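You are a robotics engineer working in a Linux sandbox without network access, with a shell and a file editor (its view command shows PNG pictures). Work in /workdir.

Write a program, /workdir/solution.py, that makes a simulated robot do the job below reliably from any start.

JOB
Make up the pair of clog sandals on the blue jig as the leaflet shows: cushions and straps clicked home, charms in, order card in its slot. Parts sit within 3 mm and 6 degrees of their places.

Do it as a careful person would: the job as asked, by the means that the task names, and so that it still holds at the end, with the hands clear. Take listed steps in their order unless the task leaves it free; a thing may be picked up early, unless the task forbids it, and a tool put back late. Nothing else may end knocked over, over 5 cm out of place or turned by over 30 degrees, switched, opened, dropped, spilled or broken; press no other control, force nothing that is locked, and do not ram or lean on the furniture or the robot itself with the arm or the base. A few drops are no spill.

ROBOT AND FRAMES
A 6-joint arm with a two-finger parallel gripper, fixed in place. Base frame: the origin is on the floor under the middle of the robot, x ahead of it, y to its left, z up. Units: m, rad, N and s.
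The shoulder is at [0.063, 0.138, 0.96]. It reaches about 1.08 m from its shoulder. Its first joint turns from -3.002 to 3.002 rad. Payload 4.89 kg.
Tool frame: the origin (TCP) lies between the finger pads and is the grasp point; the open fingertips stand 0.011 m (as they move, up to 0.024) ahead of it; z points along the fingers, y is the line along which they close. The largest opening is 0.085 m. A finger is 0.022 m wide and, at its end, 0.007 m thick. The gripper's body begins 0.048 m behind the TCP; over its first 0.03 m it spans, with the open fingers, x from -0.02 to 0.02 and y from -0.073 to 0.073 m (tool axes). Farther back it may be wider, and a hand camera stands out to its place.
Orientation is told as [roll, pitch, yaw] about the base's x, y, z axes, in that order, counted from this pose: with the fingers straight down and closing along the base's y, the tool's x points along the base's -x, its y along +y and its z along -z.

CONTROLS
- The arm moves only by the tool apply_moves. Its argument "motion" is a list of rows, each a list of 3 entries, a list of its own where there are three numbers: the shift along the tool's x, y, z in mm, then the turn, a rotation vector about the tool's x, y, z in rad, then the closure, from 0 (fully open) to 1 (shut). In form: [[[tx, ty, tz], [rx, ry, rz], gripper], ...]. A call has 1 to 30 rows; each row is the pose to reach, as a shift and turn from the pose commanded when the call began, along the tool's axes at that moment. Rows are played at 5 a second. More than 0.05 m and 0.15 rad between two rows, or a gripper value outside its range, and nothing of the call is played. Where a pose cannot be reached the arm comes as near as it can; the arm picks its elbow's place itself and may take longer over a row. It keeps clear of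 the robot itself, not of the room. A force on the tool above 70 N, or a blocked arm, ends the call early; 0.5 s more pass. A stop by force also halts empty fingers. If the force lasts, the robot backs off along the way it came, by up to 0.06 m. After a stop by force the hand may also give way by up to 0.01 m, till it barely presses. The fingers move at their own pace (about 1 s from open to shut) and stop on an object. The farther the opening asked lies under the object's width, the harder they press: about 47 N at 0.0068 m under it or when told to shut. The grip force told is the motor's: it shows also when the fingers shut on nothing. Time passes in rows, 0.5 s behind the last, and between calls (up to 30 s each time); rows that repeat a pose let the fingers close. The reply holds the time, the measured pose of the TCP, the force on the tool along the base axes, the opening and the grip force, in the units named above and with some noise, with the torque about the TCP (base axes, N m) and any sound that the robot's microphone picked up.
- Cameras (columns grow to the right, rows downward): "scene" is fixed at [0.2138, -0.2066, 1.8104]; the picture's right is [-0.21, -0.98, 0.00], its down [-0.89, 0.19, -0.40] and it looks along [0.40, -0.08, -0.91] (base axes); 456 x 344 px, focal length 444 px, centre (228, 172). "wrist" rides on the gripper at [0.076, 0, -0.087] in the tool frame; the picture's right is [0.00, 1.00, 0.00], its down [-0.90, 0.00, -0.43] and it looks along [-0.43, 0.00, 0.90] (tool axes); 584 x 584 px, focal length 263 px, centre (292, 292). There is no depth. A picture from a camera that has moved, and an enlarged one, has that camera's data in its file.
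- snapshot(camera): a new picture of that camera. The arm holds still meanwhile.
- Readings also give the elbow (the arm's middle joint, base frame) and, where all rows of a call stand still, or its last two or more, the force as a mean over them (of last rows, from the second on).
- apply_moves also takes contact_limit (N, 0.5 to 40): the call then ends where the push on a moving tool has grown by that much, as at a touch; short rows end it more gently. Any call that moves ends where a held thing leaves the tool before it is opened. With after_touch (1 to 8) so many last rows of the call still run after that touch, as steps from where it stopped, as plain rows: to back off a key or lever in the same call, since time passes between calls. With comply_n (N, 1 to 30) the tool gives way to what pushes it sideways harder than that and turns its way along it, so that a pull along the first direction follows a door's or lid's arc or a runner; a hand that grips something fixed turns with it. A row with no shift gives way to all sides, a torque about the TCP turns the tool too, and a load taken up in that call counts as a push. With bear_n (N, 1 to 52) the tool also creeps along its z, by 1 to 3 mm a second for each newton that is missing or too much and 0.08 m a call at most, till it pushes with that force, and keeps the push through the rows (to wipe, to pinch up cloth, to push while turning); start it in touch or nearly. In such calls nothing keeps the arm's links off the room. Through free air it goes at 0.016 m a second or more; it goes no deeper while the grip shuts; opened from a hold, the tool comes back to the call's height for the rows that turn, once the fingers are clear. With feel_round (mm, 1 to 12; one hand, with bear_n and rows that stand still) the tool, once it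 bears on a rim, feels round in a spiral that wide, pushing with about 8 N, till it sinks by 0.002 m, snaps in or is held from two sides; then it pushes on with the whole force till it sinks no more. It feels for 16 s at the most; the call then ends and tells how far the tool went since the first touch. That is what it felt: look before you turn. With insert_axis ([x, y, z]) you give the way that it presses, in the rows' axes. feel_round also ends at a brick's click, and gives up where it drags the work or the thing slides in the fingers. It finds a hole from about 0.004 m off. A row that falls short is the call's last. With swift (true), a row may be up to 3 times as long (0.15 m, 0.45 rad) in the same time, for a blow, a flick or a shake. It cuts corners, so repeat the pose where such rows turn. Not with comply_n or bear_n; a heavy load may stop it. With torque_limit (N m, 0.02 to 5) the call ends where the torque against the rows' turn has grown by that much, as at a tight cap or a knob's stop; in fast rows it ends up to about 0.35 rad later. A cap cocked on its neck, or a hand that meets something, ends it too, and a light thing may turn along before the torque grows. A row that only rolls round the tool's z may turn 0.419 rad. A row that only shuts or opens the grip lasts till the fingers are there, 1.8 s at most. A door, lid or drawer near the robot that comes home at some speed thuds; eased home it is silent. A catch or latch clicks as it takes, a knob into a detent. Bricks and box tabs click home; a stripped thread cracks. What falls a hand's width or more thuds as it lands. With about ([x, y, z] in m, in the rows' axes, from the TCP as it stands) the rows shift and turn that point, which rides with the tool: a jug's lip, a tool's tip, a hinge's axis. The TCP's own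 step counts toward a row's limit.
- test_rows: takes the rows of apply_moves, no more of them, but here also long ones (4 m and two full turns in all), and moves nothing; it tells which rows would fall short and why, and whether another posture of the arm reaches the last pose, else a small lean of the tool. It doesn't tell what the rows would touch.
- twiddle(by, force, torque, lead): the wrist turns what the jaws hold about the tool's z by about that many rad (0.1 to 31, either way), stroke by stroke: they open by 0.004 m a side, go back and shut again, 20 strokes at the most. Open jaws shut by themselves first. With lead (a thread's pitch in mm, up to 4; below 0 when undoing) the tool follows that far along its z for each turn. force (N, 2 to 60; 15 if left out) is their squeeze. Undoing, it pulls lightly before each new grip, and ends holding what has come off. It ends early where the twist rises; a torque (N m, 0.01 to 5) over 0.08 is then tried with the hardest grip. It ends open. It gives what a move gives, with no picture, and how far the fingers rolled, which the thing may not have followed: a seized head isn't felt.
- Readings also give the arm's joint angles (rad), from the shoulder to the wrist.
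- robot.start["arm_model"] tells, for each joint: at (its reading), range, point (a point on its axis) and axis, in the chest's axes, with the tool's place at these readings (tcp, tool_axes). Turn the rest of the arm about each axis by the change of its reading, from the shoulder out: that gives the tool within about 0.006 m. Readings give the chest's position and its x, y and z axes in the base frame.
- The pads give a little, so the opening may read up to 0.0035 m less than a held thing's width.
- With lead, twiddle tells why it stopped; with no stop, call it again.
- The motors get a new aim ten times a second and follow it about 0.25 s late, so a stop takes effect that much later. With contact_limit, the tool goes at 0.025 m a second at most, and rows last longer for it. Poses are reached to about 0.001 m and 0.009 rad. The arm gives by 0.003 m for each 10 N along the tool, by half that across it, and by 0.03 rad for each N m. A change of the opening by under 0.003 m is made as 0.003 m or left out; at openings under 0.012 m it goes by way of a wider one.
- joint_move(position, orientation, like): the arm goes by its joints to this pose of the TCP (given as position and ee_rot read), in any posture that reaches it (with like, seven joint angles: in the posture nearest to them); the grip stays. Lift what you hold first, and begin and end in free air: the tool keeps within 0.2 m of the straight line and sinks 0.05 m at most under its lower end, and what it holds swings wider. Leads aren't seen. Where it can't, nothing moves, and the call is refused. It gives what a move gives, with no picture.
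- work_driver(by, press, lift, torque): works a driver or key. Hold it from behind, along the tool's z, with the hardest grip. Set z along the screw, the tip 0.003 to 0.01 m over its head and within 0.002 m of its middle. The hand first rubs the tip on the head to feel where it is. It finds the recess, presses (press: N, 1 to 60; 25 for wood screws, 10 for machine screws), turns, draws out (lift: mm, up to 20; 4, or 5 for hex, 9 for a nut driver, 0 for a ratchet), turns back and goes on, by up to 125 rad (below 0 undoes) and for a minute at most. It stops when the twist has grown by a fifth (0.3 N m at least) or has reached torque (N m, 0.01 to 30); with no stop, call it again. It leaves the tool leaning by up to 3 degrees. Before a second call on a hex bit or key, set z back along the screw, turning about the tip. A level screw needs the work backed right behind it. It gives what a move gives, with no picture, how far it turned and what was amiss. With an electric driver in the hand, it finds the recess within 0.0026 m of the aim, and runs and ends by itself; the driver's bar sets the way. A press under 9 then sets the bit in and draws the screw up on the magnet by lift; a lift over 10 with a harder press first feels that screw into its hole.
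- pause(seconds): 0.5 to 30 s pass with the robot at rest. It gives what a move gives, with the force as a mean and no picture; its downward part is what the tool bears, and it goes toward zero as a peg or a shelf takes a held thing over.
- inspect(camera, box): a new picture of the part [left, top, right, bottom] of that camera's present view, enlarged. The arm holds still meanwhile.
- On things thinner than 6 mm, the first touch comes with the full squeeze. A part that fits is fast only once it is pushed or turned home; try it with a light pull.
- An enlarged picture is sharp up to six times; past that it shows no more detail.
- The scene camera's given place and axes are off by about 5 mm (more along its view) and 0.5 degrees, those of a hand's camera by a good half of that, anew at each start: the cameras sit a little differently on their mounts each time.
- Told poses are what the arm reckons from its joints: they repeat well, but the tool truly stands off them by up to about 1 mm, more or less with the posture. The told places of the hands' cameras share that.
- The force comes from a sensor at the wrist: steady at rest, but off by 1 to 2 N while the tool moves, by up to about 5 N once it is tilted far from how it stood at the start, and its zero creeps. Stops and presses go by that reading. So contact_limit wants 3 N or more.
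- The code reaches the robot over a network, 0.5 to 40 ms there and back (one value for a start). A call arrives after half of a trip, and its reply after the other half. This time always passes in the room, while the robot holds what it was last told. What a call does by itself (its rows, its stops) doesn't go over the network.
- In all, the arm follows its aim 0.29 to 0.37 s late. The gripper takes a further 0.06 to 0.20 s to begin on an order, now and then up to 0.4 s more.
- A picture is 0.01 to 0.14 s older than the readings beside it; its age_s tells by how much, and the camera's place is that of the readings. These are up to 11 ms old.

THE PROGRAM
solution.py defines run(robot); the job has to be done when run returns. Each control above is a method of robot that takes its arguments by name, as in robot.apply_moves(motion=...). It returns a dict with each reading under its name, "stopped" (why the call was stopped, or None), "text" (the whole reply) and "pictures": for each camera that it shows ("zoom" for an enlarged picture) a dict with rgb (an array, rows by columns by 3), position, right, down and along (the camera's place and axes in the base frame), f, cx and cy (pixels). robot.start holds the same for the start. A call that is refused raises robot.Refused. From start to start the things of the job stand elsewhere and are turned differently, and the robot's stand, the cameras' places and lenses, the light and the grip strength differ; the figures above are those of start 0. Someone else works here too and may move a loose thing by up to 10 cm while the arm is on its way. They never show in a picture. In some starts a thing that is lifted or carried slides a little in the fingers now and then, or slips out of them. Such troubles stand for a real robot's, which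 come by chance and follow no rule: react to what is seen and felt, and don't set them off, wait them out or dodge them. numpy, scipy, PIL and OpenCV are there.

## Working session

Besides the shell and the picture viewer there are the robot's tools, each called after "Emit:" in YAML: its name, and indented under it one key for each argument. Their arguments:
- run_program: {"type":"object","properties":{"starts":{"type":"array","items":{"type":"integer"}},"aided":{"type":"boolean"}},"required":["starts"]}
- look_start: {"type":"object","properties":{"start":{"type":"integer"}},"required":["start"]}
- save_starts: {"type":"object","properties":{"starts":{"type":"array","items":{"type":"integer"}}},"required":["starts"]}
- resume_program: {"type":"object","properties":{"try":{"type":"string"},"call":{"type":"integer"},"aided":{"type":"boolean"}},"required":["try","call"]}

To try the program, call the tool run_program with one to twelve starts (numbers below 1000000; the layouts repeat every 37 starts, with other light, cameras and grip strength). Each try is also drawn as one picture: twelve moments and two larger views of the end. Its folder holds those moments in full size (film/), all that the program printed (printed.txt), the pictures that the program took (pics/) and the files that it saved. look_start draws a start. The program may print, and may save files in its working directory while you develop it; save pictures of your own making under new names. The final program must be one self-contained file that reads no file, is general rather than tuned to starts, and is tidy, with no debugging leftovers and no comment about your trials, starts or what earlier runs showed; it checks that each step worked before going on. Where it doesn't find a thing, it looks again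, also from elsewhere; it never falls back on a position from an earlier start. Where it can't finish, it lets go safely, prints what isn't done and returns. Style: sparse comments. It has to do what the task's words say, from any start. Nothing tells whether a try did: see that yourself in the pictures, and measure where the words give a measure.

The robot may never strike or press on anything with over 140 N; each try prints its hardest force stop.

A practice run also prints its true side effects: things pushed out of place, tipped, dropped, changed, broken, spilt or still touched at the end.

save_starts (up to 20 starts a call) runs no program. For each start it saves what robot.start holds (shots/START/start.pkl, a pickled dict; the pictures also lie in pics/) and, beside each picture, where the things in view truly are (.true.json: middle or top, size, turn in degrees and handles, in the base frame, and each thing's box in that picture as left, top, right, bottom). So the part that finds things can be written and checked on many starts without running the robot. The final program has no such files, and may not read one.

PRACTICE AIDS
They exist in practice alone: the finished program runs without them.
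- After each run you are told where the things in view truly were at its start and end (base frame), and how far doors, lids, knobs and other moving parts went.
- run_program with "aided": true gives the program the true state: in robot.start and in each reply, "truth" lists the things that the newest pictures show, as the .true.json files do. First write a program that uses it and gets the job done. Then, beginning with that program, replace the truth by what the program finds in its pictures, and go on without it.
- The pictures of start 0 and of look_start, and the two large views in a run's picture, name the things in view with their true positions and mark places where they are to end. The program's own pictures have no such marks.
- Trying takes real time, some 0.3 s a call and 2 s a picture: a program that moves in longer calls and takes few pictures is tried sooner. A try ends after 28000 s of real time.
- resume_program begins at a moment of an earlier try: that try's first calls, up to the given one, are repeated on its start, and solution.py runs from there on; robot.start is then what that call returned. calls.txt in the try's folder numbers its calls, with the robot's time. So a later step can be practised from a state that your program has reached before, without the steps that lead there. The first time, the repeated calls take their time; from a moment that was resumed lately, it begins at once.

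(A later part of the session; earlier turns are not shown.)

```bash
cd /workdir; cat dev/plan.py dev/arm.py
```

```text
from arm import *
from functools import cache


def patch(x=(0, 0), y=(0, 0), z=(0, 0)):
    return lattice(*(np.linspace(a, b, int(np.clip(b - a + 1, 1, 12))) for a, b in (x, y, z)))


def pinches(kind):
    """Where a part can be held: closing line, width, the faces that the pads can touch, and a cost."""
    if kind is TIP:
        return [(EX, 30, patch(z=(12, 43)), 0), (EY, 54.8, patch(x=(6, 26), z=(0, 8)), 0.6)]
    if kind is HEEL:
        return [(EY, 54.8, patch(x=(4, 26), z=(0, 16)), 0), (EX, 58.5, patch(y=(-6, 6), z=(0, 16)), 0.4),
                (EZ, 16, patch((-20, 22), (-18, 18), (8, 8)), 1)]
    if kind.large:
        side = 1 if kind is LEFT_SOLE else -1
        return [(unit([-0.06 * side, 1, 0]), 56.5, patch((56, 76), (4.5 * side,) * 2, (15, 30)), 0)]
    if kind is CUSHION:
        return [(EY, 41.8, patch(x=(-7, 7), z=(0, 7)), 0), (EX, 50.4, patch(y=(-4, 4), z=(0, 7)), 0.4),
                (EZ, 9, patch((-20, 20), (-16, 16), (4.5, 4.5)), 1)]
    if kind in (TOE_STRAP, INSTEP_STRAP):
        half, top, bulge = (15, 39.4, 26.7) if kind is TOE_STRAP else (12, 49.4, 33.5)
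        return [(EX, 2 * half, patch(y=(-10, 10), z=(top - 3, top)), 0), (EY, 82, patch((-half, half), z=(bulge,) * 2), 0.6),
                (EZ, 3, patch((-half, half), (-10, 10), (top - 1.5,) * 2), 1), (EY, 59.2, patch(x=(-7, 7), z=(0, 7)), 1),
                *((EX, 2 * half, patch(y=(y - 1.5, y + 1.5), z=(bulge - 7, bulge + 7)), 1.5) for y in (-39, 39))]
    if kind.small:
        width, top = (21.6, 15) if kind is DAISY else (18, 16)
        return ([(turn(EZ * a) @ EY, width, patch(z=(8, top)), 0) for a in np.arange(8) * np.pi / 8]
                + [(turn(EZ * a) @ EY, 5.2, patch(z=(1, 7)), 2) for a in np.arange(4) * np.pi / 4])
    return [(EX, 1.6, patch(y=(-10, 10), z=(24, 45)), 0)]


class Grips:
    """All the ways of holding a kind of part: tool poses in the part's frame, with widths and costs."""

    def __init__(self, kind):
        poses, widths, costs = [], [], []
        for axis, width, faces, cost in pinches(kind):
            tip, centre, found = finger_reach(width), faces.mean(0), []
            first = EZ if abs(axis[2]) < 0.5 else EX
            shifts = lattice([-8, -4, 0, 4, 8], [0], np.arange(-12, 20, 1.5))
            for a in np.radians(np.arange(0, 360, 7.5)):
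                z = turn(axis * a) @ first
                R = np.c_[np.cross(axis, z), axis, z]
                touch, body = ((p - centre) @ R - shifts[:, None] for p in (faces, kind.dust))
                inset = np.stack([6.3 - np.abs(touch[..., 0]), -4.7 - touch[..., 2]])
                depth = 4.7 + np.maximum(inset.min(0), 0) - np.linalg.norm(np.minimum(inset, 0), axis=0)
                cover = np.clip(np.minimum(depth, touch[..., 2] + 34) / 3, 0, 1).mean(1)
                x, y, ahead = np.abs(body[..., 0]), np.abs(body[..., 1]), body[..., 2]
                struck = (y > width / 2 + 1.8) & (x < 12) & (ahead < 1.5) & (y < width / 2 + 22)
                struck |= (ahead < -35) & (x < 22) & (y > width / 2 + 1.8) | (ahead + tip < -44) & (x < 45)
                for shift, share in zip(shifts[~struck.any(1)], cover[~struck.any(1)]):
                    found.append((pose(centre + R @ (shift - tip * EZ), R), share, abs(shift[0]) / 40 + max(shift[2] - 10, 0) / 60))
            best = max(share for _, share, _ in found)
            for G, share, extra in found:
                if share > 0.3 * best:
                    poses += [G, G @ spin(EZ, 180)]
                    widths += [width] * 2
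                    costs += [cost + extra + 2 * (1 - share / best) ** 2] * 2
        self.poses, self.widths, self.costs = np.array(poses), np.array(widths), np.array(costs)


grips_of = cache(Grips)


@cache
def hand_points(shut, opened):
    """Points on the fingertips over their stroke, and on the rest of the gripper with its camera."""
    tips, body = [], []
    outline = [(-11, -18), (-11, -14), (-11, -10), (-11, -7), (-11, -4.7), (-9.6, -1.4), (-6.3, 0), (-2.1, 0)]
    outline = np.r_[outline, np.multiply(outline, [-1, 1])]
    for width in {shut, opened}:
        h, tip = width / 2, finger_reach(width)
        for y in (h + 0.5, h + 3.3, h + 6.55):
            tips += [np.c_[outline[:, 0], np.full(len(outline), s * y), outline[:, 1] + tip] for s in (-1, 1)]
        tips.append(lattice([-8.5, -4, 0, 4, 8.5], [-h - 15, -h - 11, h + 11, h + 15], [tip - 12]))
    for ys, xs, z in (([h + 3, h + 12], [-10, 10], tip - 27), (h + np.array([3, 13, 23, 32]), [-16, 0, 16], tip - 40),
                      (np.linspace(5, 62 + 0.26 * h, 7), [-20, 0, 20], -52), (np.linspace(5, 62 + 0.26 * h, 7), [-20, 20], -66)):
        body.append(lattice(xs, np.r_[ys, np.negative(ys)], [z]))
    body += [level(circle(53, n=24), z) for z in (-82, -97, -112, -127)]
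    body.append(lattice(np.linspace(52, 113, 6), [-21, -7, 7, 21], [-74, -100, -135]))
    return np.concatenate(tips), np.concatenate(body)


class Space:
    """The room that the arm has, as height maps widened for the fingertips, the gripper and the arm's links."""

    def __init__(self, scene, arm, things):
        self.arm, heights = arm, np.maximum(scene.ground, -120)
        for thing in things:
            stamp(heights, thing.kind.shape, thing.T)
        self.heights = heights
        self.maps = [cv2.dilate(heights, cv2.getStructuringElement(cv2.MORPH_ELLIPSE, (5, 5))),
                     cv2.dilate(heights, np.ones((15, 15))) + 3]
        self.arm_floor = np.maximum(cv2.dilate(heights, np.ones((49, 49))) + 64, cv2.dilate(heights, np.ones((91, 91))) + 48)
        self.airway = np.maximum(self.maps[1], 46)
        self.roomy = cv2.dilate(heights, cv2.getStructuringElement(cv2.MORPH_ELLIPSE, (11, 11)))

    def over(self, heights, poses, points):
        spots = points @ poses[:, :3, :3].transpose(0, 2, 1) + poses[:, None, :3, 3]
        return (spots[..., 2] - height_at(heights, spots)).min(1)

    def clearance(self, poses, shut, opened, least=-np.inf, leeway=0.0):
        """How far each tool pose could sink before anything touches; -inf where it is out of reach."""
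        ok, links = self.arm.links(poses, leeway)
        gap = np.where(ok, (links[..., 2] - height_at(self.arm_floor, links)).min(1), -np.inf)
        for heights, points in zip(self.maps, hand_points(round(shut), round(opened))):
            live = np.nonzero(gap > least)[0]
            gap[live] = np.minimum(gap[live], self.over(heights, poses[live], points))
        return gap

    def path_clear(self, path, widths, load, margin):
        poses = np.array(path)
        poses = np.concatenate([poses, (poses[1:] * 2 + poses[:-1]) / 3, (poses[1:] + poses[:-1] * 2) / 3])
        if self.clearance(poses, *widths, leeway=1).min() < margin:
            return False
        points = hand_points(*map(round, widths))[0]
        return self.over(self.airway, poses, points if load is None else np.r_[points, load]).min() >= margin


def opening_for(width, gap):
    return np.minimum(width + 2 * gap, FULL_OPEN)


def backed(poses, distance):
    return poses @ pose(-distance * EZ)


def slant(poses):
    return np.degrees(np.arccos(np.clip(-poses[..., 2, 2], -1, 1)))


BACK_OFF, STEEPEST = 45.0, 72.0


class Plan:
    def __init__(self, grip, width, gap, place, cost, staged):
        self.grip, self.width, self.gap, self.place, self.cost, self.staged = grip, width, gap, place, cost, staged


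def pick_costs(space, kind, T):
    """For every grip, the cost of taking the part at T with it (inf where it can't) and the gap beside each finger."""
    grips = grips_of(kind)
    poses = T @ grips.poses
    costs, gaps = np.full(len(poses), np.inf), np.zeros(len(poses))
    usable = (slant(poses) < STEEPEST) & (np.abs(poses[:, 2, 1]) < 0.55) & ((poses @ MOUNT)[:, 2, 3] > T[2, 3] + 15)
    for width in np.unique(grips.widths):
        for gap, extra in ((6, 0), (3, 0.5)):
            i = np.nonzero(usable & (grips.widths == width) & np.isinf(costs))[0]
            opened = opening_for(width, gap)
            for back in (0, 12, BACK_OFF):
                i = i[space.clearance(backed(poses[i], back), opened if back else width, opened, 1) > 1.2]
            i = i[space.arm.links(pose(25 * EZ) @ poses[i])[0]]
            snug = space.over(space.roomy, poses[i], hand_points(round(width), round(opened))[0])
            costs[i] = grips.costs[i] + extra + 0.6 * np.clip(1 - snug / 2.5, 0, 1) + (slant(poses[i]) / 60) ** 2 + 4 * poses[i, 2, 1] ** 2
            gaps[i] = gap
    return costs, gaps


def best_place(space, kind, costs, gaps, places, slack, staged=False):
    """The cheapest of those grips that can also bring the part to one of the places, or to within slack over it."""
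    grips, best = grips_of(kind), None
    for place in places:
        i = np.nonzero(costs < (best.cost if best else np.inf))[0]
        i = i[slant(place @ grips.poses[i]) < STEEPEST]
        for width in np.unique(grips.widths[i]):
            k = i[grips.widths[i] == width]
            poses = place @ grips.poses[k]
            short = np.maximum(1.2 - space.clearance(poses, width, opening_for(width, 3), -slack), 0)
            total = costs[k] + (slant(poses) / 50) ** 2 + 0.35 * np.minimum(short, 9) + 8 * poses[:, 2, 1] ** 2
            total += 0.3 * np.maximum(np.abs(space.arm.roll(poses)) - 2.5, 0) / 0.5
            leaving = space.arm.links(pose(70 * EZ) @ poses)[0] & (space.arm.links(backed(poses, BACK_OFF))[0] | (not staged))
            total[(short > slack) | ~leaving] = np.inf
            j = total.argmin()
            if total[j] < (best.cost if best else np.inf):
                best = Plan(grips.poses[k[j]], width, gaps[k[j]], place, total[j], staged)
                best.short = short[j]  #dbg
    return best
from scene import *

DOWNWARD = np.diag([-1.0, 1.0, -1.0])
MOUNT = pose([76.32, 0, -86.75], np.array([[0, 1, 0], [-0.90259, 0, -0.43051], [-0.43051, 0, 0.90259]]).T)
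FULL_OPEN = 85.2
ROLL_LIMIT, SWING_LIMIT = 2.98, 1.8


class Trouble(Exception):
    """Something went wrong; the step can be begun again."""


def check(stopped):
    if stopped:
        raise Trouble(stopped)


def finger_reach(width):
    """How far the fingertips stand ahead of the TCP at that opening."""
    return np.interp(width, [0, 10, 21, 32, 42, 53, 64, 75, 85.2], [24, 24.3, 24.1, 23.6, 22.6, 20.8, 18.2, 15, 11.2])


def pads_shape(width):
    bend = np.radians(np.linspace(0, 90, 5))
    corner = np.c_[6.3 + 4.7 * np.cos(bend), 4.7 * np.sin(bend) - 4.7]
    x, z = np.r_[[(11, -37.4)], corner, corner[::-1] * [-1, 1], [(-11, -37.4)]].T
    shape = Shape()
    for side in (-1, 1):
        shape.loft([np.c_[x, np.full(len(x), side * (width / 2 + t)), z + finger_reach(width)] for t in (0, 6.55)], BLACK)
    return shape.done()


def linkage_shape(width):
    """The rest of the gripper, roughly, as far as it can hide things from the wrist camera."""
    shape, h, tip = Shape(), width / 2, finger_reach(width)
    for s in (-1, 1):
        shape.box(-8.5, 8.5, s * (h + 6.7), s * (h + 15), tip - 45, tip - 9)
        shape.box(-14, 14, s * (h + 1.5), s * (h + 34), tip - 75, tip - 37.6)
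        shape.loft([level(rectangle(-20.5, 20.5, s * y - 8.5, s * y + 8.5), z) for y, z in ((13, -80), (h + 8, tip - 38))])
    return shape.box(-32, 32, -40, 40, -84, -64).done()


def picture_pose(picture):
    axes = np.array([picture['right'], picture['down'], picture['along']], float).T
    return pose(np.array(picture['position']) * 1000, Rotation.from_matrix(axes).as_matrix())


class Kinematics:
    """The arm in its elbow-up posture. All functions take poses in the work frame, one or many."""

    UPPER, FORE, SIDE, WRIST, HAND = 425.0, 392.0, 134.0, 100.0, 242.0

    def __init__(self, start):
        self.shoulder = (np.array(start['chest position']) + start['arm_model']['point'][0]) * 1000
        self.left, self.shunned = EY, []

    def frame(self, tcp, z):
        centre = tcp - self.HAND * z
        d = centre - self.shoulder
        span = np.maximum(np.hypot(d[..., 0], d[..., 1]), self.SIDE + 1)
        swing = np.arctan2(d[..., 1], d[..., 0]) - np.arcsin(self.SIDE / span)
        left = np.stack([-np.sin(swing), np.cos(swing), 0 * swing], -1)
        return centre, left, unit(np.cross(left, z))

    def roll(self, T):
        back = self.frame(T[..., :3, 3], T[..., :3, 2])[2]
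        return np.arctan2(-(back * T[..., :3, 1]).sum(-1), (back * T[..., :3, 0]).sum(-1))

    def with_roll(self, tcp, z, roll):
        z = unit(z)
        x = turn(z * roll) @ self.frame(tcp, z)[2]
        return pose(tcp, np.c_[x, np.cross(z, x), z])

    def links(self, T, leeway=0.0):
        """Whether the pose is in reach, and points along the wrist and forearm. Leeway 1 uses up half the margins."""
        z = T[..., :3, 2]
        centre, left, back = self.frame(T[..., :3, 3], z)
        knuckle = centre + self.WRIST * back
        wrist = knuckle - self.SIDE * left
        span = np.linalg.norm(wrist - self.shoulder, axis=-1, keepdims=True)
        ahead = (wrist - self.shoulder) / span
        along = (span ** 2 + self.UPPER ** 2 - self.FORE ** 2) / (2 * span)
        elbow = self.shoulder + ahead * along + np.cross(ahead, left) * np.sqrt(np.maximum(self.UPPER ** 2 - along ** 2, 0))
        ok = (span[..., 0] < self.UPPER + self.FORE - 6 + 3 * leeway) & (span[..., 0] > 260 - 10 * leeway)
        ok &= (np.abs(self.roll(T)) < ROLL_LIMIT + 0.035 * leeway) & (np.abs((left * z).sum(-1) - 0.06) < 0.875 + 0.018 * leeway)
        ok &= left @ self.left > np.cos(SWING_LIMIT + 0.025 * leeway)
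        for P in self.shunned if not leeway else ():
            ok &= (np.linalg.norm(T[..., :3, 3] - P[:3, 3], axis=-1) > 40) | ((T[..., :3, :3] * P[:3, :3]).sum((-1, -2)) < 2.9)
        chain = [centre + 85 * z, centre, knuckle, wrist, wrist + 0.4 * (elbow - wrist)]
        return ok, np.stack([a + k * (b - a) for a, b in zip(chain, chain[1:]) for k in (0, 1 / 3, 2 / 3)] + chain[-1:], -2)


class Hand:
    """Moves the tool and takes pictures. Poses are in millimetres, in the work frame."""

    def __init__(self, robot):
        self.robot, self.arm = robot, Kinematics(robot.start)
        self.base, self.mount, self.told_error = np.eye(4), MOUNT, np.zeros(6)
        self.asked, self.clicks = FULL_OPEN, 0
        self.read(robot.start)
        self.aim = self.T

    def set_frame(self, T):
        """Make T, given in the present work frame, the new work frame."""
        self.base, self.T, self.aim = (inv(T) @ A for A in (self.base, self.T, self.aim))
        self.arm.shoulder, self.arm.left = apply(inv(T), self.arm.shoulder), self.arm.left @ T[:3, :3]
        self.told_error = (self.told_error.reshape(2, 3) @ T[:3, :3]).ravel()

    def read(self, reply):
        self.reply = reply
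        R = Rotation.from_euler('xyz', reply['ee_rot']).as_matrix() @ DOWNWARD
        self.T = self.base @ pose(np.array(reply['position']) * 1000, R)
        self.force = self.base[:3, :3] @ reply.get('mean force', reply['ft_force'])
        self.width = reply['grip_width'] * 1000
        return self.listen(reply)

    def listen(self, reply):
        sounds = reply.get('text', '').partition('heard:')[2]
        self.clicks += 'snap' in sounds or 'click' in sounds
        return reply

    def play(self, poses, width=None, **options):
        """Run through the poses. Returns why the robot stopped early, or None."""
        self.asked = self.asked if width is None else width
        closure = float(np.clip(1 - self.asked / FULL_OPEN, 0, 1))
        for i in range(0, len(poses), 30):
            chunk, back = poses[i:i + 30], inv(self.aim)
            rows = [[(back @ T)[:3, 3].tolist(), rotvec(back @ T).tolist(), closure] for T in chunk]
            try:
                reply = self.read(self.robot.apply_moves(motion=rows, **options))
            except self.robot.Refused as refusal:
                raise Trouble(f'a move was refused: {refusal}')
            short = np.linalg.norm(offset(self.T, chunk[-1]) * [1, 1, 1, 200, 200, 200]) > (3 if 'out of reach' in reply['text'] else 30)
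            amiss = 'the arm touched something' if 'leant on' in reply['text'] else 'the arm fell short' if short else None
            if amiss and not reply['stopped']:
                self.arm.shunned.append(poses[-1])
            if reply['stopped'] or amiss or 'bear_n' in options:
                self.aim = self.T
                return reply['stopped'] or amiss
            self.aim = chunk[-1]
        return None

    def line(self, T, step=35.0, start=None):
        start = self.aim if start is None else start
        change = offset(start, T)
        n = int(max(1, np.ceil(np.linalg.norm(change[:3]) / step), np.ceil(np.linalg.norm(change[3:]) / 0.12)))
        return [nudge(start, change * (i + 1) / n) for i in range(n)]

    def sweep(self, A, B, step=40.0):
        """Poses from A to B that keep the last joint within its range."""
        roll_a, roll_b = self.arm.roll(A), self.arm.roll(B)
        turned = abs(roll_b - roll_a) + np.radians(angle(A[:3, 2], B[:3, 2]))
        n = int(max(1, np.ceil(np.linalg.norm(B[:3, 3] - A[:3, 3]) / step), np.ceil(turned / 0.13)))
        while n < 200:
            path = [self.arm.with_roll(*(a + (b - a) * i / n for a, b in ((A[:3, 3], B[:3, 3]), (A[:3, 2], B[:3, 2]), (roll_a, roll_b))))
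                    for i in range(n + 1)]
            if all(np.linalg.norm(offset(P, Q)[3:]) < 0.145 for P, Q in zip(path, path[1:])):
                return path[1:]
            n += 1 + n // 8
        raise Trouble('the wrist cannot turn that way')

    def land(self, T, point):
        """Bring a point of the tool's frame to just where it is at T.
        Small corrections drown in the joints' play, so each is made by a hop that moves them all."""
        out = unit((T[:3, 3] - self.arm.shoulder) * [1, 1, 0])
        aside = out + np.cross(EZ, out) + EZ
        hop = nudge(T, np.r_[3 * aside + EZ, 0.012 * aside])
        for attempt in range(5):
            stopped = self.play([hop, hop, T, T])
            miss, twist = apply(self.T, point) - apply(T, point), offset(T, self.T)[3:]
            if stopped or (np.linalg.norm(miss[:2]) < 0.3 + 0.05 * attempt and np.linalg.norm(twist) < 0.009):
                break
            self.aim = nudge(self.aim, 0.6 * offset(T, self.T))
        log('   landed', attempt, miss, twist * 57.3)  #dbg
        return stopped

    def move(self, T, step=35.0, **options):
        return self.play(self.line(T, step), **options)

    def grip(self, width):
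        return self.play([self.aim] * 2, width)

    def rest(self, seconds=0.5):
        return self.read(self.robot.pause(seconds=seconds))

    def holds(self):
        return self.width > self.asked + 0.9

    def look(self, points=None, margin=0.0):
        """A wrist picture, enlarged to the given points with that margin in millimetres."""
        if points is None:
            picture = self.listen(self.robot.snapshot(camera='wrist'))['pictures']['wrist']
        else:
            first = self.robot.start['pictures']['wrist']
            size = first['rgb'].shape[0]
            q = apply(inv(self.T @ self.mount), np.reshape(points, (-1, 3)))
            depth = np.maximum(q[:, 2:], 20)
            pixels, pad = q[:, :2] / depth * first['f'] + [first['cx'], first['cy']], margin * first['f'] / depth
            low, high = np.clip((pixels - pad).min(0), 0, size), np.clip((pixels + pad).max(0), 0, size)
            side = int(np.clip((high - low).max(), size / 6 + 1, size))
            left, top = np.clip((low + high - side) / 2, 0, size - side).astype(int).tolist()
            picture = self.listen(self.robot.inspect(camera='wrist', box=[left, top, left + side, top + side]))['pictures']['zoom']
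        told = self.base @ picture_pose(picture) @ inv(MOUNT)
        tool = nudge(told, -self.told_error)
        view = View(picture, tool @ self.mount)
        view.tool, view.told_error = tool, offset(self.T, told)
        view.width = self.width  #dbg
        view.blockers = [(pads_shape(self.width), tool), (linkage_shape(self.width), tool)]
        return view
```

```bash
cd /workdir; cat dev/scene.py
```

```text
from vision import *
from scipy.optimize import linprog

# For each paint, against the board: mean brightness, redness and yellowness (as logarithms), their spreads,
# and how redness follows brightness and yellowness follows both.
COLOURS = {
    BLACK: (-0.98, -0.07, -0.21, 0.185, 0.03, 0.032, -0.04, -0.06, 0.96),
    BROWN: (-0.51, 0.12, -0.06, 0.224, 0.044, 0.044, -0.19, -0.27, 1.27),
    TAN: (-0.31, 0.19, 0.27, 0.138, 0.022, 0.053, -0.02, -0.08, 1),
    CREAM: (0.29, -0.09, -0.16, 0.109, 0.024, 0.021, -0.01, -0.02, 0.27),
    RED: (-0.71, 0.67, -0.02, 0.345, 0.155, 0.077, -0.17, -0.29, -0.21),
    LEATHER: (-0.92, 0.29, 0.23, 0.379, 0.069, 0.088, -0.2, -0.23, 1.38),
    WHITE: (0.33, -0.14, -0.26, 0.164, 0.021, 0.024, -0.07, -0.1, 0.8),
    YELLOW: (0, 0, 0.52, 0.151, 0.027, 0.157, -0.1, -1.07, 4.38),
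    GOLD: (-0.41, 0.07, 0.57, 0.384, 0.051, 0.151, -0.24, -0.82, 1.98),
    STEEL: (-0.7, -0.02, -0.09, 0.667, 0.053, 0.051, -0.06, -0.06, 1.98),
    KHAKI: (-0.18, -0.02, 0.09, 0.264, 0.046, 0.05, -0.24, -0.23, 0.25),
    SHADE: (-0.34, 0, -0.01, 0.302, 0.025, 0.031, -0.15, -0.27, 0.99),
    BLUE: (-0.36, -0.22, -0.44, 0.138, 0.023, 0.024, 0.04, 0.06, 0.57),
    PINE: (0.01, -0.01, -0.01, 0.162, 0.018, 0.028, -0.07, -0.11, 0.89),
    OAK: (-0.14, 0.08, 0.04, 0.204, 0.026, 0.048, -0.16, -0.29, 1.45),
    GREY: (0.26, -0.16, -0.28, 0.124, 0.013, 0.019, -0.01, -0.02, 0.01),
    FLOOR: (-0.5, -0.01, -0.03, 0.174, 0.025, 0.034, -0.06, -0.11, 0.88)}
MAP_CORNER, MAP_SIZE = np.array([-420.0, -800.0]), (1000, 1560)
JIG, LEAFLET = jig_shape(False), leaflet_shape()
CARD_RACKS = [(CARD, CARD_RACK @ spin(EY, lean)) for lean in (0, -5, 5)]


def tints(view):
    log = np.log(cv2.GaussianBlur(view.rgb.astype(np.float32), (0, 0), 1.0) + 8)
    return np.stack([log.mean(2), log[..., 0] - log[..., 1], log[..., 1] - log[..., 2]])


def likeness(tint, paint):
    light, red, yellow, s_light, s_red, s_yellow, red_by_light, yellow_by_light, yellow_by_red = COLOURS[paint]
    a = tint[0] - light
    b = tint[1] - red - red_by_light * a
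    c = tint[2] - yellow - yellow_by_light * a - yellow_by_red * b
    t = 1 / (1 + ((a / s_light) ** 2 + (b / s_red) ** 2 + (c / s_yellow) ** 2) / 5)
    return (t * t) ** 2 / (s_light * s_red * s_yellow)


def stamp(heights, shape, T):
    """Raise a height map of 1 mm cells to the shape's upper side."""
    triangles = apply(T, shape.triangles) - np.r_[MAP_CORNER, 0]
    normals = unit(shape.normals @ T[:3, :3].T)
    for t, n in zip(triangles[normals[:, 2] > 0.02], normals[normals[:, 2] > 0.02]):
        x0, y0 = np.maximum(np.floor(t.min(0)[:2]), 0).astype(int)
        x1, y1 = np.minimum(np.ceil(t.max(0)[:2]) + 1, heights.shape).astype(int)
        if x1 > x0 and y1 > y0:
            inside = np.zeros((x1 - x0, y1 - y0), np.uint8)
            cv2.fillConvexPoly(inside, np.int32((t[:, 1::-1] - [y0, x0]) * 16), 1, 8, 4)
            x, y = np.ogrid[x0:x1, y0:y1]
            z = np.clip(t[0, 2] - (n[0] * (x - t[0, 0]) + n[1] * (y - t[0, 1])) / n[2], t[:, 2].min(), t[:, 2].max())
            np.maximum(heights[x0:x1, y0:y1], z, out=heights[x0:x1, y0:y1], where=inside > 0, casting='unsafe')
    return heights


def height_at(heights, points):
    x, y = (np.clip(np.rint(points[..., i] - MAP_CORNER[i]), 0, heights.shape[i] - 1).astype(int) for i in (0, 1))
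    return heights[x, y]


class Thing:
    def __init__(self, kind, T, score=0.0):
        self.kind, self.T, self.score, self.doubted = kind, T, score, False

    @property
    def middle(self):
        return apply(self.T, self.kind.middle)

    def points(self):
        return apply(self.T, self.kind.shape.vertices)


class Scene:
    """What stands on the bench, in the jig's frame: fixed things, parts already fitted, and loose parts."""

    def __init__(self):
        self.fixed, self.fitted, self.loose, self.phantoms = [], [], [], []
        self.bare = np.full(MAP_SIZE, -200, np.float32)
        self.seats = []
        self.board, self.richness = None, 1.0
        for shape in bench_shapes() + [JIG_KIND.shape]:
            self.fix(shape, np.eye(4))

    def fix(self, shape, T):
        self.fixed.append((shape, T))
        stamp(self.bare, shape, T)
        self.set_fitted(self.fitted)

    def set_fitted(self, things):
        """The straps overhang the soles, and the soles the jig, so each level has its own height map."""
        self.fitted, self.soles, self.ground = things, self.bare.copy(), self.bare.copy()
        for thing in things + self.loose:
            if thing.kind.large:
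                stamp(self.soles, thing.kind.shape, thing.T)
        for thing in things:
            stamp(self.ground, thing.kind.shape, thing.T)

    def under(self, kind, points):
        """The height of what could bear each point of a part, or of what it has only just sunk into."""
        heights = np.maximum(height_at(self.bare, points), TABLE)
        for level_map in (self.soles, self.ground)[kind.large:]:
            top = height_at(level_map, points)
            heights = np.where((top > heights) & (top < points[..., 2] + 5), top, heights)
        return heights

    def backdrop(self, view):
        """The paint that each pixel would show with no loose part about."""
        paints = np.full(view.rgb.shape[:2], FLOOR, np.uint8)
        for shape, T in self.fixed + [(thing.kind.shape, thing.T) for thing in self.fitted]:
            draw(paints, shape, T, view)
        for shape, T in view.blockers:
            draw(paints, shape, T, view, paint=OTHER)
        return paints

    def learn_light(self, views):
        pairs = [(tints(view), self.backdrop(view)) for view in views]
        self.board, table = (np.median(np.concatenate([tint[:, paints == paint] for tint, paints in pairs], 1), 1)
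                             for paint in (PINE, GREY))
        self.richness = float(np.clip(np.linalg.norm((self.board - table)[1:]) / 0.32, 0.6, 1.5))

    def weigh(self, view):
        """Give the view, for each paint, the log odds that a pixel shows it rather than the backdrop."""
        paints = self.backdrop(view)
        tint = (tints(view) - self.board[:, None, None]) / np.float32([1, self.richness, self.richness])[:, None, None]
        known = np.isin(paints, (PINE, GREY, BLUE))
        if known.mean() > 0.2:
            usual = np.array([COLOURS.get(paint, [0])[0] for paint in range(OTHER + 1)])
            tint[0] -= 0.7 * np.percentile(tint[0][known] - usual[paints[known]], 60)
        like = {paint: likeness(tint, paint) for paint in COLOURS}
        burnt_out = view.rgb[..., 1] > 248
        like[CREAM] = np.where(burnt_out, np.maximum(like[CREAM], like[WHITE]), like[CREAM])
        anything = sum(like[paint] for paint in range(BLUE)) / BLUE
        backdrop, blur = np.zeros_like(anything), np.ones((5, 5), np.uint8)
        for paint in np.unique(paints):
            near = cv2.dilate(np.uint8(paints == paint), blur) > 0
            np.maximum(backdrop, like[paint] if paint != OTHER else anything * 4, out=backdrop, where=near)
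        rest = 0.85 * backdrop + 0.15 * anything + 0.5
        view.odds = [np.float16(np.clip(np.log((like[paint] + 0.1) / rest), -3, 3 * (paints != OTHER))) for paint in range(BLUE)]
        view.searchable = (cv2.dilate(np.uint8(paints != FLOOR), np.ones((25, 25), np.uint8)) > 0) & (paints != OTHER)
        return view

    def gaps(self, kind, T):
        """The part's surface points and their heights over what is fixed under them."""
        points = apply(T, kind.dust)
        return points, points[:, 2] - np.min([self.under(kind, points + d) for d in (EX, -EX, EY, -EY)], 0)

    def rest(self, kind, T):
        return pose(T[:3, 3] - EZ * self.gaps(kind, T)[1].min(), T[:3, :3])

    def lay(self, kind, T):
        """Where the part comes to rest from T under its own weight."""
        for _ in range(5):
            points, gaps = self.gaps(kind, T)
            centre = apply(T, kind.shape.centroid)
            arms = points - centre
            near = gaps < gaps.min() + 0.12 * kind.size
            rows = np.c_[np.ones(len(arms)), arms[:, 1], -arms[:, 0]][near]
            dz, rx, ry = linprog([1, 0, 0], -rows, gaps[near], bounds=[(None, None), (-0.1, 0.1), (-0.1, 0.1)]).x
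            T = pose(centre + dz * EZ, turn([rx, ry, 0])) @ pose(-centre) @ T
            if np.hypot(rx, ry) < 0.01:
                break
        return T

    def neighbours(self, kind, T):
        middle = apply(T, kind.middle)
        return [(thing.kind.shape, thing.T) for thing in self.loose + self.fitted if thing.T is not T
                and np.linalg.norm(thing.middle - middle) < (thing.kind.size + kind.size) / 2 + 15]

    def spot_at(self, view, pixel, height):
        """The point that shows at that pixel, if it is that high over what is fixed."""
        spot = view.on_plane(pixel, height)
        return view.on_plane(pixel, height + max(height_at(self.ground, spot), height_at(self.soles, spot), TABLE))

    def guesses(self, kind, view, pixel, reach, count=3):
        """The poses whose silhouettes match the picture best near that pixel."""
        spot = self.spot_at(view, pixel, 10)
        zoom = min(1.0, np.clip(55 / kind.size, 0.55, 1.6) / view.scale(spot))
        half = np.abs(view.project(spot + 0.5 * kind.size * np.r_[np.eye(3), -np.eye(3)]) - pixel).max() * 1.15
        side, pad = int(2 * half * zoom) + 2, int(reach * zoom) + 1
        corner = pixel - side / 2 / zoom
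        warp = np.float32([[zoom, 0, 0], [0, zoom, 0]])
        warp[:, 2] = (0.5 - corner) * zoom - 0.5 + pad

        def cut(image, outside):
            return cv2.warpAffine(cv2.GaussianBlur(np.float32(image), (0, 0), 0.6 / zoom), warp, (side + 2 * pad,) * 2, borderValue=outside)

        odds = [cut(view.odds[kind.paints[0]], -0.3), cut(np.max([view.odds[paint] for paint in kind.paints[1:] or kind.paints], 0), -0.3)]
        field = [0.5 * cv2.GaussianBlur(layer, (0, 0), 0.8) for layer in edge_field(cut(view.tone, 0))]
        found = []
        for R in kind.lies:
            T = pose(spot - R @ kind.middle, R)
            canvas = draw(np.full((side, side), OTHER, np.uint8), kind.shape, T, view, corner, zoom)
            masks = [np.float32(canvas == kind.paints[0]), np.float32(np.isin(canvas, kind.paints[1:]))]
            outline = outline_field(np.float32(canvas != OTHER))
            score = cv2.matchTemplate(np.dstack(odds + field), np.dstack(masks + [12 * e for e in outline]), cv2.TM_CCORR)
            _, best, _, at = cv2.minMaxLoc(score)
            found.append((best, R, pixel + (np.array(at) - pad) / zoom))
        poses = []
        for _, R, at in sorted(found, key=lambda f: -f[0]):
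            if len(poses) < count and all(angle(R[:, 2], P[:3, 2]) > 25 or (not kind.small and angle(R[:, 1], P[:3, 1]) > 25) for P in poses):
                middle = spot
                for _ in range(3):
                    T = self.rest(kind, pose(middle - R @ kind.middle, R))
                    middle = view.on_plane(at, apply(T, kind.middle)[2])
                poses.append(pose(middle - R @ kind.middle, R))
        return poses

    def judge(self, kind, T, views, others):
        """How well a pose explains the pictures, by its edges and its colours; 1 is about perfect."""
        edges, seen = agreement(kind.shape, T, views, 200, self.fixed[2:7] + others)
        colour = []
        for view in views:
            scale = view.scale(T[:3, 3])
            pixels = view.project(apply(T, kind.shape.vertices))
            low = np.maximum(pixels.min(0) - 8 * scale, 0).astype(int)
            high = np.minimum(pixels.max(0) + 8 * scale, view.rgb.shape[1::-1]).astype(int)
            window = np.s_[low[1]:high[1], low[0]:high[0]]
            canvas = np.full(np.maximum(high - low, 0)[::-1], FLOOR, np.uint8)
            if canvas.size == 0:
                continue
            for shape, To in others:
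                draw(canvas, shape, To, view, low, paint=OTHER)
            draw(canvas, kind.shape, T, view, low)
            for shape, To in others:
                hidden = shape.hides(apply(inv(To), view.T[:3, 3]), apply(inv(To) @ T, kind.dust), 3)
                for x, y in np.int32(view.project(apply(T, kind.dust[hidden])) - low).tolist():
                    cv2.circle(canvas, (x, y), int(scale * kind.size / 30 + 1), OTHER, -1)
            away = cv2.distanceTransform(np.uint8(canvas >= FLOOR), cv2.DIST_L2, 3)
            ring = (canvas == FLOOR) & (away > max(1.5, 0.7 * scale)) & (away < 7 * scale)
            total = area = 0
            for paint in kind.paints:
                signs, weight = np.tanh(np.float32(view.odds[paint][window]) / 2), 4 if kind is DAISY and paint != WHITE else 1
                total, area = total + weight * signs[canvas == paint].sum(), area + weight * (canvas == paint).sum()
            total -= (np.max([view.odds[paint][window][ring] for paint in (kind.paints if kind.small else kind.telling)], 0) > 1.5).sum()
            colour.append(total / max(area, 1))
        return 0.7 * edges + 0.4 * np.mean(colour or [0]) - 0.5 * max(0, 0.3 - seen)

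    def at_seat(self, kind, T):
        """Whether the part stands upright where it is being fitted."""
        return T[2, 2] > 0.98 and any(other is kind and np.linalg.norm((T - seat)[:2, 3]) < 4 for other, seat in self.seats)

    def settle(self, kind, T, views, reaches=None):
        """A part near that pose, fitted to those of the pictures that show it; one at rest is preferred."""
        views = [view for view in views if view.contains(view.project(apply(T, kind.middle)), 8)]
        if not views:
            return Thing(kind, T, -1)
        others, reaches = self.neighbours(kind, T), reaches or kind.reaches
        if kind is HEEL and T[2, 2] < 0:
            T = T @ pose(16 * EZ) @ spin(EX, 180)

        def fit(T, reaches, height, tilt):
            spread = np.array([10, 10, height, tilt, tilt, 0.5])
            return refine(kind.shape, T, views, reaches, spread, 200, self.fixed[2:7] + others).T

        free = fit(T, reaches, *((6, 0.3) if len(views) > 1 else (1, 0.1)))
        afloat = np.clip(abs(self.gaps(kind, free)[1].min()) - 3, 0, 7 if others else 15) * (kind is not CARD and not self.at_seat(kind, free))
        found = [Thing(kind, free, self.judge(kind, free, views, others) - 0.04 - 0.02 * afloat)]
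        if found[0].score < 0.25:
            return found[0]
        middle, tried = apply(free, kind.middle), []
        for R in kind.stances(free[:3, :3]) + [free[:3, :3]] * (not kind.small):
            T = self.lay(kind, pose(middle - R @ kind.middle, R))
            if all(angle(T[2, :3], P[2, :3]) > 2 for P in tried):
                tried.append(T)
                T = fit(self.lay(kind, fit(T, reaches[-3:-1], 0.05, 0.003)), reaches[-1:], 0.2, 0.005)
                found.append(Thing(kind, T, self.judge(kind, T, views, others)))
        return max(found, key=lambda thing: thing.score)

    def identify(self, kind, view, pixel, reach, views):
        poses = self.guesses(kind, view, pixel, reach, 4 if kind.small else 3)
        if kind is DAISY:
            poses += [T @ spin(EZ, 22.5) for T in poses]
        return max((self.settle(kind, T, views) for T in poses), key=lambda thing: thing.score)

    def unexplained(self, paints, view):
        """Where the picture shows these paints though no known part lies there."""
        odds = np.max([view.odds[paint] for paint in paints], 0)
        mask = np.uint8((odds > 1.2) & view.searchable)
        known = np.zeros_like(mask)
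        for thing in sorted(self.loose, key=lambda thing: -thing.kind.size):
            draw(known, thing.kind.shape, thing.T, view, paint=1 + thing.kind.large)
        known = np.uint8((known == 1) | (known == 2) & (odds < view.odds[TAN] + 2))
        scale = view.scale(view.on_plane(np.array(mask.shape) / 2, 0))
        grow = np.ones((2 * int(2.5 * scale) + 1,) * 2, np.uint8)
        mask = cv2.morphologyEx(mask, cv2.MORPH_OPEN, np.ones((max(2, int(1.5 * scale)),) * 2)) & (1 - cv2.dilate(known, grow))
        return cv2.morphologyEx(mask, cv2.MORPH_CLOSE, grow), scale

    def seeds(self, kind, view):
        """The unexplained patches: middle pixel, extent, area and scale."""
        mask, scale = self.unexplained(kind.telling, view)
        stats = cv2.connectedComponentsWithStats(mask)[2]
        return [(s[:2] + s[2:4] / 2, s[2:4].max() / scale, s[4] / scale ** 2, scale) for s in stats[1:] if s[4] > kind.least * scale ** 2]

    def tumbled(self, kind, spot, views):
        """A part that lies near the spot in any way at all, as after a fall. Poses are bred to cover its paint in the pictures."""
        dice, sights = np.random.default_rng(0), []
        points = dice.permutation(kind.dust)[:150] - kind.middle
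        for view in views:
            mask, scale = self.unexplained(kind.paints if kind.small else kind.telling, view)[0], view.scale(spot)
            pixels = np.argwhere(mask)[:, ::-1] - view.project(spot)
            pixels = pixels[np.linalg.norm(pixels, axis=1) < 0.65 * kind.size * scale]
            if len(pixels) > kind.least * scale ** 2:
                away = cv2.distanceTransform(1 - mask, cv2.DIST_L2, 3) / scale
                sights.append((view, scale, away, np.float32(dice.choice(pixels, 50) / scale)))
        if not sights:
            return Thing(kind, pose(spot), -1)

        def misfit(R, middles):
            if len(R) > 400:
                return np.r_[misfit(R[:400], middles[:400]), misfit(R[400:], middles[400:])]
            spots = points @ R.as_matrix().transpose(0, 2, 1) + middles[:, None]
            gaps = spots[..., 2] - self.under(kind, spots)
            cost = np.clip(-gaps - 2, 0, 8).mean(1) + 0.15 * np.clip(gaps.min(1) - 2, 0, 20)
            for view, scale, away, paint in sights:
                pixels = view.project(spots)
                flat = np.float32(pixels - view.project(spot)) / np.float32(scale)
                apart = ((flat ** 2).sum(2)[..., None] - 2 * flat @ paint.T).min(1) + (paint ** 2).sum(1)
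                cost += (0.6 * np.minimum(sample(away, pixels), 5).mean(1) + np.sqrt(np.clip(apart, 1, 144)).mean(1)) / len(sights)
            return cost

        R = Rotation.from_quat(dice.normal(size=(4000, 4)))
        middles = spot + dice.normal(size=(4000, 3)) * [4, 4, 8]
        keen = misfit(R, middles).argsort()[:200]
        R, middles = R[keen], middles[keen]
        for reach in np.geomspace(7, 0.8, 16):
            family = np.repeat(np.arange(len(R)), 10)
            steps = dice.normal(size=(len(family), 6)) * reach * (np.arange(len(family)) % 10 > 0)[:, None]
            R, middles = Rotation.from_rotvec(steps[:, 3:] * 2.5 / kind.size) * R[family], middles[family] + steps[:, :3] * 0.7
            cost = misfit(R, middles).reshape(-1, 10)
            keen = (np.arange(len(cost)) * 10 + cost.argmin(1))[cost.min(1).argsort()[:int(0.9 * len(cost))]]
            R, middles = R[keen], middles[keen]
        poses = []
        for turned, middle in zip(R.as_matrix(), middles):
            if len(poses) < 8 and all((turned * T[:3, :3]).sum() < 2.95 for T in poses):
                poses.append(pose(middle - turned @ kind.middle, turned))
        return self.either_way(max((self.settle(kind, T, views) for T in poses), key=lambda thing: thing.score), views)

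    def either_way(self, thing, views):
        """Much the same outline fits a part turned over or end for end."""
        middle = pose(thing.kind.middle)
        turned = [self.settle(thing.kind, thing.T @ middle @ spin(axis, 180) @ inv(middle), views) for axis in (EX, EY, EZ)]
        return max([thing] + turned, key=lambda thing: thing.score)

    def missing(self, kind):
        return kind.count - sum(thing.kind is kind for thing in self.loose + self.fitted)

    def admit(self, thing):
        """Take a find as a loose part, unless it is a known one or has proved false before."""
        def same(other):
            return other.kind.small == thing.kind.small and np.linalg.norm(other.middle - thing.middle) < (12 if thing.kind.small else 20)

        refuted = sum(other.kind is thing.kind and same(other) for other in self.phantoms)
        known = self.loose + [other for other in self.fitted if other.kind is thing.kind]
        if any(map(same, known)) or refuted > (thing.score > SURE):
            return False
        self.loose.append(thing)
        return True

    def review(self, views):
        """Bring the loose parts up to date with these pictures."""
        for thing in list(self.loose):
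            hiding = self.fixed[2:] + self.neighbours(thing.kind, thing.T)
            showing = [view for view in views if agreement(thing.kind.shape, thing.T, [view], 100, hiding)[1] > 0.45]
            if showing:
                found = self.settle(thing.kind, thing.T, showing)
                if found.score < (SURE + LIKELY) / 2:
                    self.loose.remove(thing)
                elif np.linalg.norm(found.middle - thing.middle) > 2:
                    thing.T = found.T
        self.search(views)

    def search(self, views, kinds=KINDS):
        """Add the loose parts that show in these pictures."""
        doubtful = []
        for kind in kinds:
            tried = []
            self.set_fitted(self.fitted)
            for other, seat in self.seats + CARD_RACKS:
                if other is kind and self.missing(kind) > 0:
                    doubtful.append(self.settle(kind, seat, views))
                    if doubtful[-1].score > SURE:
                        self.admit(doubtful.pop())
            while self.missing(kind) > 0:
                seeds = [(view, *seed) for view in views for seed in self.seeds(kind, view)]
                seeds = [s for s in seeds if not any(s[0] is v and np.linalg.norm(s[1] - p) < 3 for v, p in tried)]
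                seeds.sort(key=lambda s: -min(s[3], 6 * kind.least) * (1.5 - np.abs(s[1] / len(s[0].rgb) * 2 - 1).max()))
                for view, pixel, extent, area, scale in seeds[:14 - len(tried)]:
                    tried.append((view, pixel))
                    best = self.identify(kind, view, pixel, (abs(kind.size - extent) / 2 + 4) * scale, views)
                    if best.score > SURE and self.admit(best):
                        break
                    doubtful.append(best)
                else:
                    break
            for view, pixel in tried[:3]:
                if self.missing(kind) > 0:
                    doubtful.append(self.tumbled(kind, self.spot_at(view, pixel, 20), views))
                    if doubtful[-1].score > SURE:
                        self.admit(doubtful.pop())
        for thing in sorted(doubtful, key=lambda thing: -thing.score):
            if thing.score > LIKELY and self.missing(thing.kind) > 0:
                self.admit(thing)


SURE, LIKELY = 0.68, 0.42


def edge_field(tone):
    """Edge strength, levelled off, times the cosine and sine of twice the edge's direction."""
    root = np.sqrt(np.maximum(tone, 0))
    dx, dy = (cv2.Sobel(root, cv2.CV_32F, *d, scale=1 / 8) for d in ((1, 0), (0, 1)))
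    xx, yy, xy = ((a * b).sum(2) for a, b in ((dx, dx), (dy, dy), (dx, dy)))
    norm = xx + yy + 0.03 ** 2
    return [(xx - yy) / norm, 2 * xy / norm]


def outline_field(mask):
    dx, dy = (cv2.Sobel(mask, cv2.CV_32F, *d, scale=1 / 8) for d in ((1, 0), (0, 1)))
    norm = np.sqrt(dx * dx + dy * dy) + 1e-6
    return [(dx * dx - dy * dy) / norm, 2 * dx * dy / norm]


def slid_card(T, view):
    """A held card shows edge-on, as a yellow band from its lower corner to where its top enters the pads.
    The ends of the band tell how it has slid from T; all in the tool's frame."""
    side, eye = np.sign(T[0, 1]), view.T[:3, 3]
    corner, entry = apply(T, [(0, 25 * side, 0), (0, (11 - T[0, 3]) * side, 45)])
    line = corner + np.linspace(-0.25, 1.25, 301)[:, None] * (entry - corner)
    yellow = sample(view.tone[..., 1] - view.tone[..., 2], view.project(line[:, None] + [-0.4 * EY, 0.4 * EY])).min(1)
    gain = np.cumsum(np.sign(yellow - 0.35 * np.median(yellow[80:170])))
    first, last = gain[:125].argmin(), 125 + gain[125:].argmax()
    low, high = line[first] - eye, line[last] - eye
    dz = eye[2] + (entry - eye)[0] * high[2] / high[0] - entry[2]
    dx = eye[0] + (corner[2] + dz - eye[2]) * low[0] / low[2] - corner[0]
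    return pose([dx * (first > 0), 0, dz]) @ T if last < len(line) - 1 else T


def find_leaflet(view):
    """The leaflet's stand, from the pattern of its twelve pictures."""
    face = pose(-3 * EZ) @ spin(EY, -60)
    cells = [(x, y, 0) for x in (40, 128, 215) for y in (-150, -50, 50, 150)]
    dark = np.concatenate([np.add(cells, d) for d in ((0, 0, 0), (-12, 0, 0), (0, -22, 0), (0, 22, 0))])
    light = np.concatenate([np.add(cells, d) for d in ((-24, -40, 0), (-24, 40, 0), (24, -42, 0), (24, 42, 0))])
    grey = cv2.GaussianBlur(view.rgb.mean(2).astype(np.float32), (0, 0), 1.5)
    x, y = np.meshgrid(np.arange(180, 290, 5), np.arange(-130, 131, 5))
    shifts = level(np.c_[x.ravel(), y.ravel()], 0)
    best = []
    for yaw in range(-16, 17, 2):
        a, b = (sample(grey, view.project(shifts[:, None] + apply(spin(EZ, yaw) @ face, p))) for p in (light, dark))
        score = np.tanh((a - b) / 40).mean(1)
        best.append((score.max(), pose(shifts[score.argmax()]) @ spin(EZ, yaw)))
    score, T = max(best, key=lambda b: b[0])
    return refine(LEAFLET, T, [view], (6, 4), np.array([4, 4, 1e-3, 1e-4, 1e-4, 0.02])).T if score > 0.4 else None
```

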